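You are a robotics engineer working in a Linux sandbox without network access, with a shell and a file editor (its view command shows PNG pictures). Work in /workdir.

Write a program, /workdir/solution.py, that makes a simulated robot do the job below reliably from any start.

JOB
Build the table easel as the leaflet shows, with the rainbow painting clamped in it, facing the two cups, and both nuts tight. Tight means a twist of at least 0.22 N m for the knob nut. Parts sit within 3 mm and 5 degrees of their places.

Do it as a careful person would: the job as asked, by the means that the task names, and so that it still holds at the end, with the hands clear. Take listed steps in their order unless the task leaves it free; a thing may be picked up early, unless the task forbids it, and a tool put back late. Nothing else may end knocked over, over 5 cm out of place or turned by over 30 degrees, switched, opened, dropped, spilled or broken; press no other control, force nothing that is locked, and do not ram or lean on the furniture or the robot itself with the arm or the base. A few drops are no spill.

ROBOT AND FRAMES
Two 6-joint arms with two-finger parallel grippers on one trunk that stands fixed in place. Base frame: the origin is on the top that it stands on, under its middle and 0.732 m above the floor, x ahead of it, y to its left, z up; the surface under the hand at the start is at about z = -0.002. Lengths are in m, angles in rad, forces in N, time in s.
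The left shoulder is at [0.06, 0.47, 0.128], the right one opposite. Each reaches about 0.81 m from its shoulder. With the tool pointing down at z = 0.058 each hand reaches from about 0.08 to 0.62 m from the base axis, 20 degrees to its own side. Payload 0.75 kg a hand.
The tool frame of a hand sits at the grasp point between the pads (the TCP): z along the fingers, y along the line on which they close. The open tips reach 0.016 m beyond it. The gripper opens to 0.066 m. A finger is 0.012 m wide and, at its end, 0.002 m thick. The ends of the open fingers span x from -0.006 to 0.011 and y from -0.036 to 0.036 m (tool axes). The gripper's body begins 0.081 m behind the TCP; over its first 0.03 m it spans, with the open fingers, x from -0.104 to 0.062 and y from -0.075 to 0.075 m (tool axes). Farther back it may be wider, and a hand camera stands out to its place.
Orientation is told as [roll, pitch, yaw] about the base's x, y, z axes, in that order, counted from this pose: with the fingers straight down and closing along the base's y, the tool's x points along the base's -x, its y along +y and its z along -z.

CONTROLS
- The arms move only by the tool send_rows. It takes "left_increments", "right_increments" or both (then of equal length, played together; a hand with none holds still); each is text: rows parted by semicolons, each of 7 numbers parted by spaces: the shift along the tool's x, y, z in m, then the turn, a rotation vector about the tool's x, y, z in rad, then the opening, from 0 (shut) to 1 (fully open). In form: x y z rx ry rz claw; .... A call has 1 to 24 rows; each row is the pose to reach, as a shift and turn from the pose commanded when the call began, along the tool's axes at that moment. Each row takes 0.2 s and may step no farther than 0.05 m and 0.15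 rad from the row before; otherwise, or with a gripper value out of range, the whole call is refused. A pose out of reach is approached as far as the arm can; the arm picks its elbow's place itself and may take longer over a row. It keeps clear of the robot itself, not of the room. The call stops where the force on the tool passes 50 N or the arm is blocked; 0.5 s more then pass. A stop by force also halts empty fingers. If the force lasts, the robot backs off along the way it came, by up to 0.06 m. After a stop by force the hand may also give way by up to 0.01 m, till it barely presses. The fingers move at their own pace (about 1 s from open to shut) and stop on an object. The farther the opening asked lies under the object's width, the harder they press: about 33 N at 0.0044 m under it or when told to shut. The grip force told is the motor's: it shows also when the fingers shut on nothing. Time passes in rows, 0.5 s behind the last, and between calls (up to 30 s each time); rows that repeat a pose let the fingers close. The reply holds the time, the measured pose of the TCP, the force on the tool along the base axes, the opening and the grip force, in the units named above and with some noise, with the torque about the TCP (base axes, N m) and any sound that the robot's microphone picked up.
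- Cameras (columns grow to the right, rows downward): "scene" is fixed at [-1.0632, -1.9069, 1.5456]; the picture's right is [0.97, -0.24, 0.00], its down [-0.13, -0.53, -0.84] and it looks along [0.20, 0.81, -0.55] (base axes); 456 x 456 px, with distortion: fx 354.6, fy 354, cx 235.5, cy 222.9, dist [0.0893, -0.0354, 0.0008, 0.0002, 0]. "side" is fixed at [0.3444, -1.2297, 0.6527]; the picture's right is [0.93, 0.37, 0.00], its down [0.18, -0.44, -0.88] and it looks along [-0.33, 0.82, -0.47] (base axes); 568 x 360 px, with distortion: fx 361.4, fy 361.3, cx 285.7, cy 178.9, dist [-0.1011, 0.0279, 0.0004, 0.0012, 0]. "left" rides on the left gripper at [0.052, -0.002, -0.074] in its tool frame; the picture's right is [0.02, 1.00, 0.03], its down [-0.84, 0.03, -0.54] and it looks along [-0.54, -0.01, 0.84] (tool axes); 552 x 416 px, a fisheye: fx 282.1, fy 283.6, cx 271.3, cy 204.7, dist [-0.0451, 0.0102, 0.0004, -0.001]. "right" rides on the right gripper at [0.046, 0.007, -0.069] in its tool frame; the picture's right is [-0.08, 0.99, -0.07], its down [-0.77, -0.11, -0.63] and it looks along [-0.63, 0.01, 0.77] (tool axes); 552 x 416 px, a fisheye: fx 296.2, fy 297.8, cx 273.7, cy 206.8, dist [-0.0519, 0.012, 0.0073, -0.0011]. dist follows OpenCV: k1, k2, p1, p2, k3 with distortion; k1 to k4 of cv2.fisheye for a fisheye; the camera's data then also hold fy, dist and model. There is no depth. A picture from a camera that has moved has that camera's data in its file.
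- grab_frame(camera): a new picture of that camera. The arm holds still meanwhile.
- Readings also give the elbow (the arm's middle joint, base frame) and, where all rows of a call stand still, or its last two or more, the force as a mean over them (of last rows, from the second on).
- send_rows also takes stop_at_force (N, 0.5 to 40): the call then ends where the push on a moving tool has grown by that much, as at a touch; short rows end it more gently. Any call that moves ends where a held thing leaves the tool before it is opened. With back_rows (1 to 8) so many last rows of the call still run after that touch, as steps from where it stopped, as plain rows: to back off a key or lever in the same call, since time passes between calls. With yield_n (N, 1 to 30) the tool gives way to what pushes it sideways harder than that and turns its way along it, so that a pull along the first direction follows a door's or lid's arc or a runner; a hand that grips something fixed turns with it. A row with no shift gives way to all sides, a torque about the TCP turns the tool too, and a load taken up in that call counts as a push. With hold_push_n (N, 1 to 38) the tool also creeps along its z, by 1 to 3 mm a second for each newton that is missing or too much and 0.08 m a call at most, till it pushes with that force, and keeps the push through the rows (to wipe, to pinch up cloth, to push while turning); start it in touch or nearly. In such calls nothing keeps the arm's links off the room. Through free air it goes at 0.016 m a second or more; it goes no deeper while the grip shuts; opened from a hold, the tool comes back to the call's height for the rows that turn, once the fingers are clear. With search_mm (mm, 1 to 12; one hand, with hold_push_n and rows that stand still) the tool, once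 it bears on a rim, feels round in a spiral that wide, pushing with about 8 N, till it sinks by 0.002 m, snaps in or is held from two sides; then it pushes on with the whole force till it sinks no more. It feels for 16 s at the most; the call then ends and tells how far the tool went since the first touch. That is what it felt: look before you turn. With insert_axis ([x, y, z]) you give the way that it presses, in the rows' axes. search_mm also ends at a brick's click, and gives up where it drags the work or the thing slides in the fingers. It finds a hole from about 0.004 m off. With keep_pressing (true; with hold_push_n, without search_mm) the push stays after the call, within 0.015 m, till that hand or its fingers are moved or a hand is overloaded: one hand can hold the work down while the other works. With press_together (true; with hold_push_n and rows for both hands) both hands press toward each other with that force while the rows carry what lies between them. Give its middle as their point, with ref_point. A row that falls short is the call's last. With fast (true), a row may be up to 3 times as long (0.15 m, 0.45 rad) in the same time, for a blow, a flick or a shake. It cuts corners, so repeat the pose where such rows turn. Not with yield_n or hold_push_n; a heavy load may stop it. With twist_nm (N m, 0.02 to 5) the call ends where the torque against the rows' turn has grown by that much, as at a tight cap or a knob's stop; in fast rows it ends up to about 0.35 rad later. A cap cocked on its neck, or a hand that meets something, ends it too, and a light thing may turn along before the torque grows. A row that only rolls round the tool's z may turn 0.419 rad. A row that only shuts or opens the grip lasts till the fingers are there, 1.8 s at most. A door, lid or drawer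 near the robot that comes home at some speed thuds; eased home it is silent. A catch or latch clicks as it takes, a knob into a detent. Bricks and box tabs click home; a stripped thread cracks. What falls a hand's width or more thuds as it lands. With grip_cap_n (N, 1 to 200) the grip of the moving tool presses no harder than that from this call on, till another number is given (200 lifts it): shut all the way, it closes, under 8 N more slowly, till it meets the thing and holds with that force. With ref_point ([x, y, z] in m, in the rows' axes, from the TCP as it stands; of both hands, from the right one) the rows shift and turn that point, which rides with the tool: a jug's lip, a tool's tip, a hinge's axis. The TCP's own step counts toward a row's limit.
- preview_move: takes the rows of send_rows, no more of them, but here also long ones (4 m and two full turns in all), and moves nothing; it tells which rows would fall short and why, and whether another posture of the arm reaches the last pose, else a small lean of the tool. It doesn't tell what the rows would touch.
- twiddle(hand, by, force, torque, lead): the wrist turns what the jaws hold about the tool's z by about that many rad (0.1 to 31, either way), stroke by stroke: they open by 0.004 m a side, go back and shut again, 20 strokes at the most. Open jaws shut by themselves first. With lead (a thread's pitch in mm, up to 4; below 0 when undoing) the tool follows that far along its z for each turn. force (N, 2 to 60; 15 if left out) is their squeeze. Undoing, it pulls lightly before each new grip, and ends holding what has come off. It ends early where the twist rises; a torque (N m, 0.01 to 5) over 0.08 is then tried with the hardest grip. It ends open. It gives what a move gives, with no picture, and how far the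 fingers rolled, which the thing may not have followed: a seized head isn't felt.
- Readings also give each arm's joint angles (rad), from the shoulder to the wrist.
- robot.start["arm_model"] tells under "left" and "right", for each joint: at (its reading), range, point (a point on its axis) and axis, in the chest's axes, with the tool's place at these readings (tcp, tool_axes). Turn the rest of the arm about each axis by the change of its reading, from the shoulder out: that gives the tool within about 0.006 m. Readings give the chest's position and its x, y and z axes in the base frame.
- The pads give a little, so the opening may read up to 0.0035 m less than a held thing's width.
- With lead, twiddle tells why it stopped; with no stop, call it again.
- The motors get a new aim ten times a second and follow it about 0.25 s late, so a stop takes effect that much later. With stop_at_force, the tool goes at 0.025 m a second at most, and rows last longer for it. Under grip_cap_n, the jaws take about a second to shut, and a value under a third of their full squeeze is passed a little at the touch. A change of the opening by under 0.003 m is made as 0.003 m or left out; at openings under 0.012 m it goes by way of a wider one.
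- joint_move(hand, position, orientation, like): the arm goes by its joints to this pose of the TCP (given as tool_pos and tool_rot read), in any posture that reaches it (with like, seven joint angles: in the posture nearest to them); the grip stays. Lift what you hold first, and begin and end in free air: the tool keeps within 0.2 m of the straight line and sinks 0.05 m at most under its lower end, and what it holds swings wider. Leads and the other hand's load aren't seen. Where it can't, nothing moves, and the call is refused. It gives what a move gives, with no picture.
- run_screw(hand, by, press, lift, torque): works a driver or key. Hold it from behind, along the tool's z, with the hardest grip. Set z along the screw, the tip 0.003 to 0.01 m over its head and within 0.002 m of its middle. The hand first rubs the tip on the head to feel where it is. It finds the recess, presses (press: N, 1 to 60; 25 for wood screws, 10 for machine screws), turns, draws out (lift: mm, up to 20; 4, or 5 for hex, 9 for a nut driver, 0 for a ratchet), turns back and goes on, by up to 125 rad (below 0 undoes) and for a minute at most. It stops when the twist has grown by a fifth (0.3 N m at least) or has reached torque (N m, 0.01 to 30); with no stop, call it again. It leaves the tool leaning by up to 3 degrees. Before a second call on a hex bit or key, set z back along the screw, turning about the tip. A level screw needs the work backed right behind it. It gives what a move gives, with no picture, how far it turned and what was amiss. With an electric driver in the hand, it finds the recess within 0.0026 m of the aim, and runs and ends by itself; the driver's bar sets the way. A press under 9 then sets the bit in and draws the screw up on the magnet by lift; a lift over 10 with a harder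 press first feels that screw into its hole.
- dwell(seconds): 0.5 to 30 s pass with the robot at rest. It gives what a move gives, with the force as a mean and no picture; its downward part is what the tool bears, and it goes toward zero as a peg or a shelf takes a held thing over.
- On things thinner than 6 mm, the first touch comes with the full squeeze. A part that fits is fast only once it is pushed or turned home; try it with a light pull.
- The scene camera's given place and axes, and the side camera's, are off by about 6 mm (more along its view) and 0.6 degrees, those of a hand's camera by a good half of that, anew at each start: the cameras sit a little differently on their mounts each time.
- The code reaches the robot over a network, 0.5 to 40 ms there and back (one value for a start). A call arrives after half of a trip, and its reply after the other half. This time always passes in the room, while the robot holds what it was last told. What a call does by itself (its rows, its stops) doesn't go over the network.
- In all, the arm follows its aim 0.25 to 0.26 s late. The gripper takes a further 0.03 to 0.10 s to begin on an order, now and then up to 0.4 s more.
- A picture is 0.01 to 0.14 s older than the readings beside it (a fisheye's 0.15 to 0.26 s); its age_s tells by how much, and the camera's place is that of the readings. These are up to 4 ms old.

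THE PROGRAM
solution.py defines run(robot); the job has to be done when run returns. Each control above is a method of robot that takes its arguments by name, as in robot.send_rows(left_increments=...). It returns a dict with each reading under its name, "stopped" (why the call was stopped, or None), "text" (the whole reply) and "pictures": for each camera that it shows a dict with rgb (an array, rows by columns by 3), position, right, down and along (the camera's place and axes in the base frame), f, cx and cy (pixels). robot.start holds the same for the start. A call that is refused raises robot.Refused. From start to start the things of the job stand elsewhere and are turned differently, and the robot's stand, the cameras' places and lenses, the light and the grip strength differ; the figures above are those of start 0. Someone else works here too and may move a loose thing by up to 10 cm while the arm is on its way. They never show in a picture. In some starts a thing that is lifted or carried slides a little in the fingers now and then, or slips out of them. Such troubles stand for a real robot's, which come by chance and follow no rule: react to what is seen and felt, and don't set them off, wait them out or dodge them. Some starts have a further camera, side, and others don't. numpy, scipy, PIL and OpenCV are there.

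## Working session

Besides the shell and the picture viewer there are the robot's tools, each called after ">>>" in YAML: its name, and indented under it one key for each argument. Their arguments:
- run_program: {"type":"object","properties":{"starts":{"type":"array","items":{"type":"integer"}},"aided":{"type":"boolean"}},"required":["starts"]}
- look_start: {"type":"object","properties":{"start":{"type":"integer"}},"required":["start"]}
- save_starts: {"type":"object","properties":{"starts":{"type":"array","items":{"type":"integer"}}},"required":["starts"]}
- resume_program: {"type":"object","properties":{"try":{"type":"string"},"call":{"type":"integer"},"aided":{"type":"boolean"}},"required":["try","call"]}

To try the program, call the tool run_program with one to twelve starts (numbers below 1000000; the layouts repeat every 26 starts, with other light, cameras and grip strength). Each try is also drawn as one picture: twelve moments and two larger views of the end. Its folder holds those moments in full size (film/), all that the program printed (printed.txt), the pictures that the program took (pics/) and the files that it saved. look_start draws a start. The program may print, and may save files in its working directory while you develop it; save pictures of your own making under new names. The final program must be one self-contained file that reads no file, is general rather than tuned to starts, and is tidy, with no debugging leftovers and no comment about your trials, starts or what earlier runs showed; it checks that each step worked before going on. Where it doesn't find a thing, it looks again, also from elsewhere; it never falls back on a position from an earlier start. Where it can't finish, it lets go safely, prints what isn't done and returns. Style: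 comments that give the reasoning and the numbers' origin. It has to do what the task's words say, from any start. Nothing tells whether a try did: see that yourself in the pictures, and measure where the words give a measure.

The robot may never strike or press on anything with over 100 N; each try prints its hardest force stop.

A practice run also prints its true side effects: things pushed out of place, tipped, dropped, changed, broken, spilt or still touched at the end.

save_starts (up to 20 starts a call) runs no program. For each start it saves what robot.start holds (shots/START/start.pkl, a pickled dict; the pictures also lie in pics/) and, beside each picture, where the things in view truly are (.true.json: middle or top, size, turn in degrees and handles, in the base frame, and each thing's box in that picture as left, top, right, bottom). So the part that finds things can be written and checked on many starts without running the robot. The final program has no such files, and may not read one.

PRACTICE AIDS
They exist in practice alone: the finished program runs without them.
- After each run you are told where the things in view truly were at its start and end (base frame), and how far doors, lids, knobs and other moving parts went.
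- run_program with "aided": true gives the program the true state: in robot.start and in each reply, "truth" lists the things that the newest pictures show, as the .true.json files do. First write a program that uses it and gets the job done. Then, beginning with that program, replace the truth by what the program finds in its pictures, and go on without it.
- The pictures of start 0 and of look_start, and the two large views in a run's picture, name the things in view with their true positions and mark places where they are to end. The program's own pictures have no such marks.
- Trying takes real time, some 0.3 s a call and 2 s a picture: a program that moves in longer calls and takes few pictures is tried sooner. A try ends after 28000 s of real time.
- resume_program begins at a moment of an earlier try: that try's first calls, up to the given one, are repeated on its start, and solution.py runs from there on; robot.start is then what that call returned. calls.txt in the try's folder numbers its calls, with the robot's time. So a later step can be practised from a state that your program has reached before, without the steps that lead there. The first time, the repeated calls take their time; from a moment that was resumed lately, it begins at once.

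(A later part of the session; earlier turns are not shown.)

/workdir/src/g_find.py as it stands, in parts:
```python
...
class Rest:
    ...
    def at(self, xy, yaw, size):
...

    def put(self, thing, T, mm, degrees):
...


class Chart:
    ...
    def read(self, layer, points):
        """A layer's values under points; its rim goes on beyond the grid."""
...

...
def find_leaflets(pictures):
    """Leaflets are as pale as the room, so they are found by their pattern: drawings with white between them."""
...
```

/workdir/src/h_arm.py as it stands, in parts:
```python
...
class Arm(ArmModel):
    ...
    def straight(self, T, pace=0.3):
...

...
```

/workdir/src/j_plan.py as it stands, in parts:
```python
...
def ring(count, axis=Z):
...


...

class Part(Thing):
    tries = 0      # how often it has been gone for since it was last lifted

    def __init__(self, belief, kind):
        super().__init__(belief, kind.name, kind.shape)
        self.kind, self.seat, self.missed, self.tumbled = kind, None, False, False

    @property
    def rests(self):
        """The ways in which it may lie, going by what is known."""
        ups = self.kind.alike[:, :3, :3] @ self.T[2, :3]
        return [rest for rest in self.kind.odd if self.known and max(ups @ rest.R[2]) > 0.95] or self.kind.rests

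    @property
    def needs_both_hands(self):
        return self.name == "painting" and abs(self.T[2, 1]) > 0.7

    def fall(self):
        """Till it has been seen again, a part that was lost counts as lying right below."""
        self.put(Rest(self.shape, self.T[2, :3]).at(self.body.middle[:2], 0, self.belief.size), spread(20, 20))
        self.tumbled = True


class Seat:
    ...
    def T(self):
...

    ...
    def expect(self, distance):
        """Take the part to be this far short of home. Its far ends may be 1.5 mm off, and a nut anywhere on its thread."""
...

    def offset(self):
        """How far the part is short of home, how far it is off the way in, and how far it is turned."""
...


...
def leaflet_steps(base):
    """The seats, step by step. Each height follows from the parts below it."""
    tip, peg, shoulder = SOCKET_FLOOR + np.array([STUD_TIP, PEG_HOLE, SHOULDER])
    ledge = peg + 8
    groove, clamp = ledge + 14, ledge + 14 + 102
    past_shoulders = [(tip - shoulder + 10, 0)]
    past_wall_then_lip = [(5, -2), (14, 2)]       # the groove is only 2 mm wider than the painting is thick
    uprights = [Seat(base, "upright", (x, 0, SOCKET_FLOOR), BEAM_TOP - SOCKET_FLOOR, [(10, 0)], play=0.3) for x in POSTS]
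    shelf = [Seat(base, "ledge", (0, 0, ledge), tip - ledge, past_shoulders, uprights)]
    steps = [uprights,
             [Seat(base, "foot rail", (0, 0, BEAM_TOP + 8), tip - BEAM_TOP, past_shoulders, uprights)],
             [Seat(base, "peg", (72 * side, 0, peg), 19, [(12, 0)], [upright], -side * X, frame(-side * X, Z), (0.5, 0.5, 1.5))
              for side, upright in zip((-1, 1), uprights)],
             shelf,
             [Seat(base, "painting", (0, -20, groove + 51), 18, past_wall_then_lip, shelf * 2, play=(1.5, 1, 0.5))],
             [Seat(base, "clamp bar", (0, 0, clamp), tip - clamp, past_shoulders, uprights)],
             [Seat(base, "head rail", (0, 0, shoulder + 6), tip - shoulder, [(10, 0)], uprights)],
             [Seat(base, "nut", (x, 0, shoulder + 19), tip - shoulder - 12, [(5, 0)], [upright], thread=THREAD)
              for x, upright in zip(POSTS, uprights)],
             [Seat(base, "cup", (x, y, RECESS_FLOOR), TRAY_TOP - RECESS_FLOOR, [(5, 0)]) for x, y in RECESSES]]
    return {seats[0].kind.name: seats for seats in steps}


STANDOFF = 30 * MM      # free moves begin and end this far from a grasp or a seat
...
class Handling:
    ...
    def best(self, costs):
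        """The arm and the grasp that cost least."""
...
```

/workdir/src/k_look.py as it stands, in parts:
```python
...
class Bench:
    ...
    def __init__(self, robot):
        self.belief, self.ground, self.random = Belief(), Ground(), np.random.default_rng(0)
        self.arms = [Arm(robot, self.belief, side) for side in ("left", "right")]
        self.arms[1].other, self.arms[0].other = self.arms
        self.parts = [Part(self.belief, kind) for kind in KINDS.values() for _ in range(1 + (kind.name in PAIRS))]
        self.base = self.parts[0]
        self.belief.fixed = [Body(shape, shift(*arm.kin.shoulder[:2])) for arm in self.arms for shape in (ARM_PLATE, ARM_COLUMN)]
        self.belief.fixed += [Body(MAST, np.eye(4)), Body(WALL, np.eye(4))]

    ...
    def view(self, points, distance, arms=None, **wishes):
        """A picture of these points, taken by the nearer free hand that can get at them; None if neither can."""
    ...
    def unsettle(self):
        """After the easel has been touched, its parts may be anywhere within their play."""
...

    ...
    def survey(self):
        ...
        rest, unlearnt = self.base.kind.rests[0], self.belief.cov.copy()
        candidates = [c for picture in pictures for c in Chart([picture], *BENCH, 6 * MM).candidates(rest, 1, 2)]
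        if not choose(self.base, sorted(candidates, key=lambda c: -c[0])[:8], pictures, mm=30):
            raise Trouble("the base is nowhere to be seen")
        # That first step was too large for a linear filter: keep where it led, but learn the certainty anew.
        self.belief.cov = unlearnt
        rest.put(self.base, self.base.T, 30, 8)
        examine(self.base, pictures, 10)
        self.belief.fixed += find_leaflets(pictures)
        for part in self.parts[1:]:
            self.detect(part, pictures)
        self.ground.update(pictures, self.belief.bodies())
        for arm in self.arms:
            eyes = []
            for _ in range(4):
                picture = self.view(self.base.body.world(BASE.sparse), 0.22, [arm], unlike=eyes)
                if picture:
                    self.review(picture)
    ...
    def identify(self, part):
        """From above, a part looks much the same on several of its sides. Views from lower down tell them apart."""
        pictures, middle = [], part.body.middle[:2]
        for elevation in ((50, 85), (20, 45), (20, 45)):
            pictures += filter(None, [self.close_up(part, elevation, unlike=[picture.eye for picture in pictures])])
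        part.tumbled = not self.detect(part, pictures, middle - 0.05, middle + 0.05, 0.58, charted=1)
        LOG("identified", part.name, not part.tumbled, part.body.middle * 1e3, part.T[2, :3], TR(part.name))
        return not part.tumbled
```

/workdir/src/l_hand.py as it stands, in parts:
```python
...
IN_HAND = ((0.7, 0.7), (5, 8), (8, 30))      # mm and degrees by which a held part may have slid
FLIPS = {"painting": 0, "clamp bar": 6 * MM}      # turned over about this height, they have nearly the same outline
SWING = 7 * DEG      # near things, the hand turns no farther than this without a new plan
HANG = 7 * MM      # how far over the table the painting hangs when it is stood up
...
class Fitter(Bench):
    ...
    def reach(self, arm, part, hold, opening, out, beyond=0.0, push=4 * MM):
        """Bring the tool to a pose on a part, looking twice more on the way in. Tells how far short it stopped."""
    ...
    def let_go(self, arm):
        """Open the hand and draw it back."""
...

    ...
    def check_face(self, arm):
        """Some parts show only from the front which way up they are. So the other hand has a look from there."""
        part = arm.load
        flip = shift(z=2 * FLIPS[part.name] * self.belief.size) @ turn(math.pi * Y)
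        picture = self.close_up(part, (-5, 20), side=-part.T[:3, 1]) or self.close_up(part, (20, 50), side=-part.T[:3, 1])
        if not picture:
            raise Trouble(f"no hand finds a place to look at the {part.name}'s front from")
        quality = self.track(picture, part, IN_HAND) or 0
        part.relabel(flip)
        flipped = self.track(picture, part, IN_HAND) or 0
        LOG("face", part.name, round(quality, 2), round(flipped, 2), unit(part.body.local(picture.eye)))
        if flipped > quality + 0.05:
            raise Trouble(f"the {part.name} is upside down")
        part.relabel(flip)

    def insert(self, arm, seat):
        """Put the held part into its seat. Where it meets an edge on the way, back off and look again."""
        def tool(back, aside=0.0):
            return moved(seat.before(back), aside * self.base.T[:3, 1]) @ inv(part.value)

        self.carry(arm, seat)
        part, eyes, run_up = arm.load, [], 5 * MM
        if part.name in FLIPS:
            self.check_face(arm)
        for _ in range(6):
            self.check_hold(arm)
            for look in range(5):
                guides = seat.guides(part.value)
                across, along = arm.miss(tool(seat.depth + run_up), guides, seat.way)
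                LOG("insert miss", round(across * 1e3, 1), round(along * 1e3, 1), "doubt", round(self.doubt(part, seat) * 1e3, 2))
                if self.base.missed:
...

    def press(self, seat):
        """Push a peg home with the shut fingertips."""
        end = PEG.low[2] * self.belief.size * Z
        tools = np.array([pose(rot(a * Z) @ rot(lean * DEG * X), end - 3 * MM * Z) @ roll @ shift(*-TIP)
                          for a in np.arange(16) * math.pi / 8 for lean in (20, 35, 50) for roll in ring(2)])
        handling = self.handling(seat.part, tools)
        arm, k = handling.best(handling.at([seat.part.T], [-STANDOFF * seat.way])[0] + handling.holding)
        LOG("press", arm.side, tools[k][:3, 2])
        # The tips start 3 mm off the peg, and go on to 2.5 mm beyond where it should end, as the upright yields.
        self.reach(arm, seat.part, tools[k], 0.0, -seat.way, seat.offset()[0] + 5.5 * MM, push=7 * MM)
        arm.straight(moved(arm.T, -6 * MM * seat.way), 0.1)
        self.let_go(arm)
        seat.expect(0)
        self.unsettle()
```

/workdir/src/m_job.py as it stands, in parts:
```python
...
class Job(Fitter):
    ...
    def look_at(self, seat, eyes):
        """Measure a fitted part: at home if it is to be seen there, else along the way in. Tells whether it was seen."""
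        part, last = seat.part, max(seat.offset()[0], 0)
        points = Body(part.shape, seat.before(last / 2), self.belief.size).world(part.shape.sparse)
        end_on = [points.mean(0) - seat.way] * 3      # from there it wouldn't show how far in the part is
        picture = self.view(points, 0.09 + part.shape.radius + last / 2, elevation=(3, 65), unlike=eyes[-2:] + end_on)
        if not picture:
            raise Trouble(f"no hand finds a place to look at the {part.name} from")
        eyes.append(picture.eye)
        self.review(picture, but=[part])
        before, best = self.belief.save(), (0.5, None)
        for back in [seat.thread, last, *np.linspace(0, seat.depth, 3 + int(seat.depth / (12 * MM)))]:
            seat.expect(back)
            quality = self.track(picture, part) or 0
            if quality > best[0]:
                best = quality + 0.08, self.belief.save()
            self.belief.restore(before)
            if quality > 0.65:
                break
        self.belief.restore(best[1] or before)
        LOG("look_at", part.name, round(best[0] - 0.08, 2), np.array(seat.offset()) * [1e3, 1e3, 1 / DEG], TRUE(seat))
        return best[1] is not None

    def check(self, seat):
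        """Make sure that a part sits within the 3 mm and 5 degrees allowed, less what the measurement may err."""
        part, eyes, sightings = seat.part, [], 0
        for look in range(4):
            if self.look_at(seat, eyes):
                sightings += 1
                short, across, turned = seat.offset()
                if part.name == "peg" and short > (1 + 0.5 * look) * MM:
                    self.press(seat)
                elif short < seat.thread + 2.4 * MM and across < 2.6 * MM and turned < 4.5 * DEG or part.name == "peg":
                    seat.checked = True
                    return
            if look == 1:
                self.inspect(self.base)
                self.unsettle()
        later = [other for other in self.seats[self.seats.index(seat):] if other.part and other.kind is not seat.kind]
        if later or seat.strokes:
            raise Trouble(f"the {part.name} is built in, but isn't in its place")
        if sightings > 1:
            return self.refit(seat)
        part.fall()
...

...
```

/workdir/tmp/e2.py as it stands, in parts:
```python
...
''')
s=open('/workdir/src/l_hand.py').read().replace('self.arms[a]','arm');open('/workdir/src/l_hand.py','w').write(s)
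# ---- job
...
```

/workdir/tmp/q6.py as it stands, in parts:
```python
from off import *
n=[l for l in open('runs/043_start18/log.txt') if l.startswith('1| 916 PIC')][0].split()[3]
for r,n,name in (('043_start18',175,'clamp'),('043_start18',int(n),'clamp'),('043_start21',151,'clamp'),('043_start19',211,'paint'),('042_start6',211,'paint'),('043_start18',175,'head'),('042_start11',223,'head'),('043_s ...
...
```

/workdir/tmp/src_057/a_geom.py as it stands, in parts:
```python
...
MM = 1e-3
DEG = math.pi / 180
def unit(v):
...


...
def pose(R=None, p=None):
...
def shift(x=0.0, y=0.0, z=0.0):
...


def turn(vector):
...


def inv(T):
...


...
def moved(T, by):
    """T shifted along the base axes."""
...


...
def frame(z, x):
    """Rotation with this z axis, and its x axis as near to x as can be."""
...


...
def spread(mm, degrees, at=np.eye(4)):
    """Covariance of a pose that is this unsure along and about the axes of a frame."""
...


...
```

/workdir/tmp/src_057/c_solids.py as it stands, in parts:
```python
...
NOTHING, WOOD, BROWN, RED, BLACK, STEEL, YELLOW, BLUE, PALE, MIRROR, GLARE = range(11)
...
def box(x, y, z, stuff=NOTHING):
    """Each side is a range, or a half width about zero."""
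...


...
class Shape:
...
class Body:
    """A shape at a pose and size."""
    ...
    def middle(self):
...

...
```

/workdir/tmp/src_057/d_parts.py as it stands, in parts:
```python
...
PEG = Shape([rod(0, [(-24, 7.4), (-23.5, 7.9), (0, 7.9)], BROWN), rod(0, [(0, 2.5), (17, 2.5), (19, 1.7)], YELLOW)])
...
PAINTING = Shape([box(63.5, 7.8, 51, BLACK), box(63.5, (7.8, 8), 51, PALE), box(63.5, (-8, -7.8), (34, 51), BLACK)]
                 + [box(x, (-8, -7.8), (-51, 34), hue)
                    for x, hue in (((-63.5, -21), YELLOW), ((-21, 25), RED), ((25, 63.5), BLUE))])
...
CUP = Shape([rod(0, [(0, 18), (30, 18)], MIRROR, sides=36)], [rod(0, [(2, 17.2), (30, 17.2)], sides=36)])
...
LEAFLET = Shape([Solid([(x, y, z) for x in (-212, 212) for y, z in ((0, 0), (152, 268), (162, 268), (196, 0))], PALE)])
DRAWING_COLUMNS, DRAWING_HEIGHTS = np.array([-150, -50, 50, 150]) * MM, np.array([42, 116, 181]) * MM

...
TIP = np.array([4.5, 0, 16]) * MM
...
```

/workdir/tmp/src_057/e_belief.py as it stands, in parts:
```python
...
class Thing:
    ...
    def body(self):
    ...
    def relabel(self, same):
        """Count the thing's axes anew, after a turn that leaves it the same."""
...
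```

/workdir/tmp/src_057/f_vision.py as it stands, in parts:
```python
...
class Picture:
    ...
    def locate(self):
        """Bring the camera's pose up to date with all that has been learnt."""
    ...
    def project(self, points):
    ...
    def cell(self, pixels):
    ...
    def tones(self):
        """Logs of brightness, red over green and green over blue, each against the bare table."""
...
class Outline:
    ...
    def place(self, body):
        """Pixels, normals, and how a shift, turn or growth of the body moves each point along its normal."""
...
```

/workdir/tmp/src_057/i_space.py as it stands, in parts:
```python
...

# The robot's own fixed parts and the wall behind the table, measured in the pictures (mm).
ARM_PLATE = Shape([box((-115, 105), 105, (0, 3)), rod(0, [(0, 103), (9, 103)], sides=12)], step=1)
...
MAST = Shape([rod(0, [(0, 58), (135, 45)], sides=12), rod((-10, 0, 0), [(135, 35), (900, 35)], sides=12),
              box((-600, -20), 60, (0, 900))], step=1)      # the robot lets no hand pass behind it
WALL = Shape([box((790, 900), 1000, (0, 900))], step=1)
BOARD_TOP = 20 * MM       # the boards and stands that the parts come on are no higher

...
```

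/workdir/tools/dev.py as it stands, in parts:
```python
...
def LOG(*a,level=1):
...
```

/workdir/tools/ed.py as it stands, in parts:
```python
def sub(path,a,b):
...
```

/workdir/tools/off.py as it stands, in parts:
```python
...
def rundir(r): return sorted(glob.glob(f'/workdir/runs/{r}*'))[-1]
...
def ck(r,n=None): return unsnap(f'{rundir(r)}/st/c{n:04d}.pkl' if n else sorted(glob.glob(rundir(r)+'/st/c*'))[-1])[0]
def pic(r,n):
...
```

View /workdir/tmp/a.png

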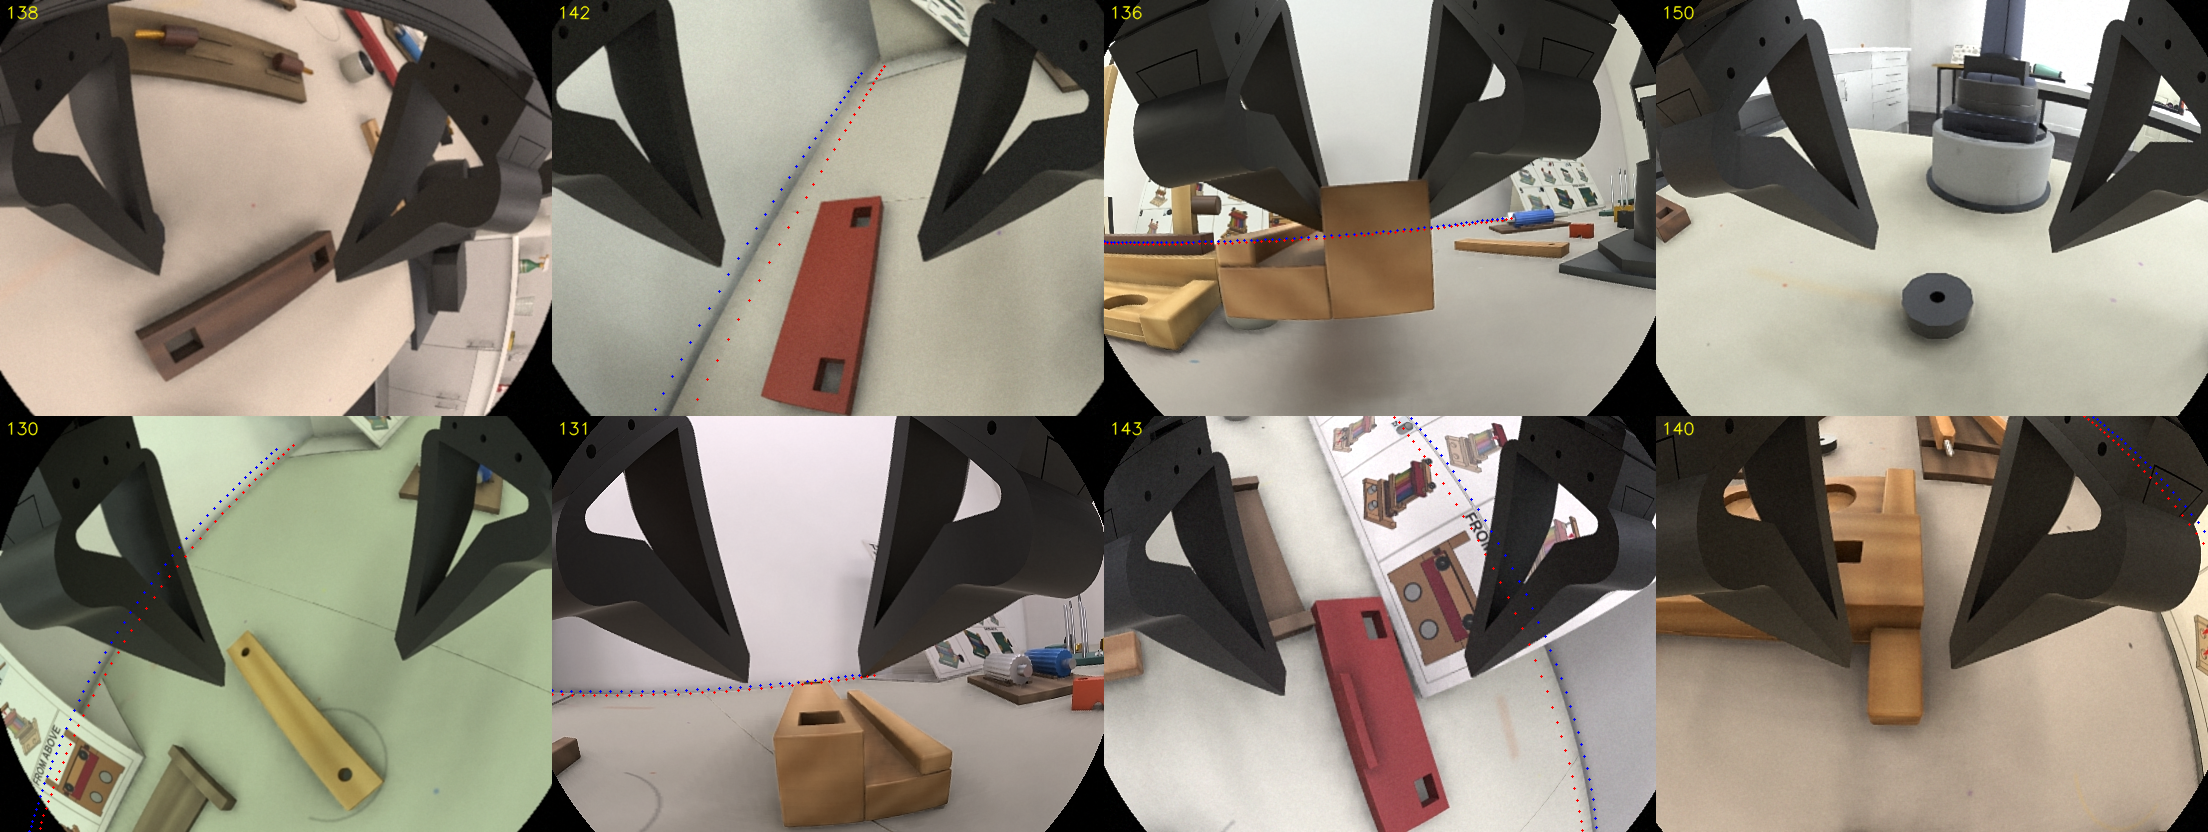

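```bash
cd /workdir && cat > tmp/e.py <<'EOF'
from ed import sub
sub('i_','''WALL = Shape([box((790, 900), 1000, (0, 900))], step=1)
''','')
sub('i_',"own fixed parts and the wall behind the table, measured","own fixed parts, measured")
sub('d_','''DRAWING_COLUMNS, DRAWING''','''WALL = Shape([box(1200, (215, 400), (0, 900))], step=1)      # in the axes of a leaflet, which stands along it
DRAWING_COLUMNS, DRAWING''')
sub('k_','''[Body(MAST, np.eye(4)), Body(WALL, np.eye(4))]''','''[Body(MAST, np.eye(4))]''')
sub('k_','''        self.belief.fixed += find_leaflets(pictures)
''','''        leaflets = sorted(find_leaflets(pictures), key=lambda leaflet: abs(leaflet.T[1, 3]))
        self.belief.fixed += leaflets + [Body(WALL, leaflet.T) for leaflet in leaflets[:1]]
''')
sub('k_','''        LOG("identified"''','''        if part.name == "cup" and not part.tumbled and len(pictures) > 1 and abs(part.T[2, 2]) > 0.9:
            # Its outline is the same either way up. But seen from low down its mouth is dark, and its bottom shines.
            top, picture = part.body.middle + CUP.middle * self.belief.size, pictures[-1].locate()
            LOG("mouth", picture.tones[0][picture.cell(picture.project(top))])
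            if (picture.tones[0][picture.cell(picture.project(top))] < -0.4) != (part.T[2, 2] > 0):
                part.turn_over()
        LOG("identified"''')
sub('j_','''    def fall(self):''','''    def turn_over(self):
        """Take it to be the other way up, in the same place."""
        self.relabel(shift(z=2 * MIRROR_HEIGHTS[self.name] * MM * self.belief.size) @ turn(math.pi * Y))

    def fall(self):''')
sub('j_','''class Part(Thing):''','''MIRROR_HEIGHTS = {"painting": 0, "clamp bar": 6, "cup": 15}      # turned over about these, they have nearly the same outline


class Part(Thing):''')
sub('j_',''')}


MIRROR''',''')}
MIRROR''')
sub('l_','''FLIPS = {"painting": 0, "clamp bar": 6 * MM}      # turned over about this height, they have nearly the same outline
''','')
sub('l_','''        flip = shift(z=2 * FLIPS[part.name] * self.belief.size) @ turn(math.pi * Y)
''','')
sub('l_','''        part.relabel(flip)
        flipped''','''        part.turn_over()
        flipped''')
sub('l_','''        part.relabel(flip)
''','''        part.turn_over()
''')
sub('l_','''part.name in FLIPS''','''part.name in ("painting", "clamp bar")''')
s=open('/workdir/src/l_hand.py').read();i=s.index('    def press(self, seat):')
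s=s[:i]+'''    def press(self, seat):
        """With the shut fingertips, push a peg home, or the painting along its groove to the middle."""
        part, off = seat.part, (inv(seat.part.T) @ seat.T)[:3, 3]
        if part.name == "peg":
            way, point, far = Z, PEG.low * Z, off[2] + 2.5 * MM      # that much more as the upright yields
        else:
            way = np.sign(off[0]) * X
            point, far = PAINTING.low * way, abs(off[0])
        face = pose(frame(way, Y), point * self.belief.size - 3 * MM * way)
        tools = np.array([face @ turn(a * Z) @ turn(lean * DEG * X) @ roll @ shift(*-TIP)
                          for a in np.arange(16) * math.pi / 8 for lean in (20, 35, 50) for roll in ring(2)])
        handling, way = self.handling(part, tools), part.T[:3, :3] @ way
        arm, k = handling.best(handling.at([part.T], [-STANDOFF * way])[0] + handling.holding)
        LOG("press", part.name, arm.side, tools[k][:3, 2], round(far * 1e3, 1))
        self.reach(arm, part, tools[k], 0.0, -way, 3 * MM + far, push=7 * MM)
        arm.straight(moved(arm.T, -6 * MM * way), 0.1)
        self.let_go(arm)
        seat.expect(0)
        self.unsettle()
'''
open('/workdir/src/l_hand.py','w').write(s)
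sub('m_','''        picture = self.view(points, 0.09 + part.shape.radius + last / 2, elevation=(3, 65), unlike=eyes[-2:] + end_on)
''','''        front = -self.base.T[:3, 1] * (part.name == "painting")      # only from there both its sides show
        picture = self.view(points, 0.09 + part.shape.radius + last / 2, elevation=(3, 65), unlike=eyes[-2:] + end_on, side=front)
''')
sub('m_','''        for look in range(4):
            if self.look_at(seat, eyes):
                sightings += 1
                short, across, turned = seat.offset()
                if part.name == "peg" and short > (1 + 0.5 * look) * MM:
                    self.press(seat)
''','''        for look in range(5 if part.name == "painting" else 4):
            if self.look_at(seat, eyes):
                sightings += 1
                short, across, turned = seat.offset()
                aside = abs((inv(seat.T) @ part.T)[0, 3]) * (short < 3 * MM)
                if {"peg": short, "painting": 0.8 * aside}.get(part.name, 0) > (1 + 0.4 * look) * MM:
                    self.press(seat)
''')
sub('j_','''tip - shoulder, [(10, 0)], uprights)],''','''tip - shoulder, [(10, 0), (14, 2)], uprights)],''')
EOF
tools/py tmp/e.py; cat > tmp/t3.py <<'EOF'
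from off import *
import off
off.VERB=1
for r in ['059_start138','059_start136','058_start131','058_start140']:
  for first in (1,0):
    c=int([l for l in open(rundir(r)+'/log.txt') if 'MARK fit the clamp' in l][0][2:6]) if first else None
    job=ck(r,c);job.setbacks=0;job.reach=job.let_go=lambda *a,**k:0
    for a in job.arms: a.straight=lambda *a:0
    seat=job.steps['painting'][0]
    for s in (1,-1):
        seat.part.put(seat.T@shift(s*.002),spread(1,1),seat)
        try: job.press(seat)
        except Trouble as t: print(r,t)
for n in (260,261,271,272):
    p,job,tr=pic('059_start138',n);p.locate();part=min([q for q in job.parts if q.name=='cup'],key=lambda q:-q.T[0,3]);print(n,p.tones[0][p.cell(p.project(part.body.middle+CUP.middle))],unit(p.eye-part.body.middle)[2])
EOF
tools/py tmp/t3.py
```

```text
press painting right [-0.94  0.32 -0.13] 2.0
059_start138 no hand has a way to handle the painting
press painting right [-0.64  0.77  0.  ] 2.0
059_start138 no hand has a way to handle the painting
press painting right [-0.64  0.77  0.  ] 2.0
059_start136 no hand has a way to handle the painting
press painting right [-0.64  0.77  0.  ] 2.0
059_start136 no hand has a way to handle the painting
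058_start131 no hand has a way to handle the painting
press painting right [ 0.94  0.34 -0.  ] 2.0
058_start131 no hand has a way to handle the painting
press painting right [ 0.82  0.57 -0.  ] 2.0
058_start140 no hand has a way to handle the painting
press painting right [ 0.82  0.57 -0.  ] 2.0
058_start140 no hand has a way to handle the painting
press painting right [ 0.64  0.77 -0.  ] 2.0
260 -1.0388317 0.6150848727376327
261 -1.1976786 0.6371513225428544
271 -1.3530173 0.39480282214178536
272 -0.97418976 0.5816059301711338
```

```bash
cd /workdir && wc -l src/* && cat tmp/t3.py
```

```text
   134 src/a_geom.py
    83 src/b_kin.py
   141 src/c_solids.py
    66 src/d_parts.py
   208 src/e_belief.py
   332 src/f_vision.py
   213 src/g_find.py
   209 src/h_arm.py
   129 src/i_space.py
   325 src/j_plan.py
   194 src/k_look.py
   366 src/l_hand.py
   326 src/m_job.py
  2726 total
from off import *
import off
off.VERB=1
for r in ['059_start138','059_start136','058_start131','058_start140']:
  for first in (1,0):
    c=int([l for l in open(rundir(r)+'/log.txt') if 'MARK fit the clamp' in l][0][2:6]) if first else None
    job=ck(r,c);job.setbacks=0;job.reach=job.let_go=lambda *a,**k:0
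    for a in job.arms: a.straight=lambda *a:0
    seat=job.steps['painting'][0]
    for s in (1,-1):
        seat.part.put(seat.T@shift(s*.002),spread(1,1),seat)
        try: job.press(seat)
        except Trouble as t: print(r,t)
for n in (260,261,271,272):
    p,job,tr=pic('059_start138',n);p.locate();part=min([q for q in job.parts if q.name=='cup'],key=lambda q:-q.T[0,3]);print(n,p.tones[0][p.cell(p.project(part.body.middle+CUP.middle))],unit(p.eye-part.body.middle)[2])
```

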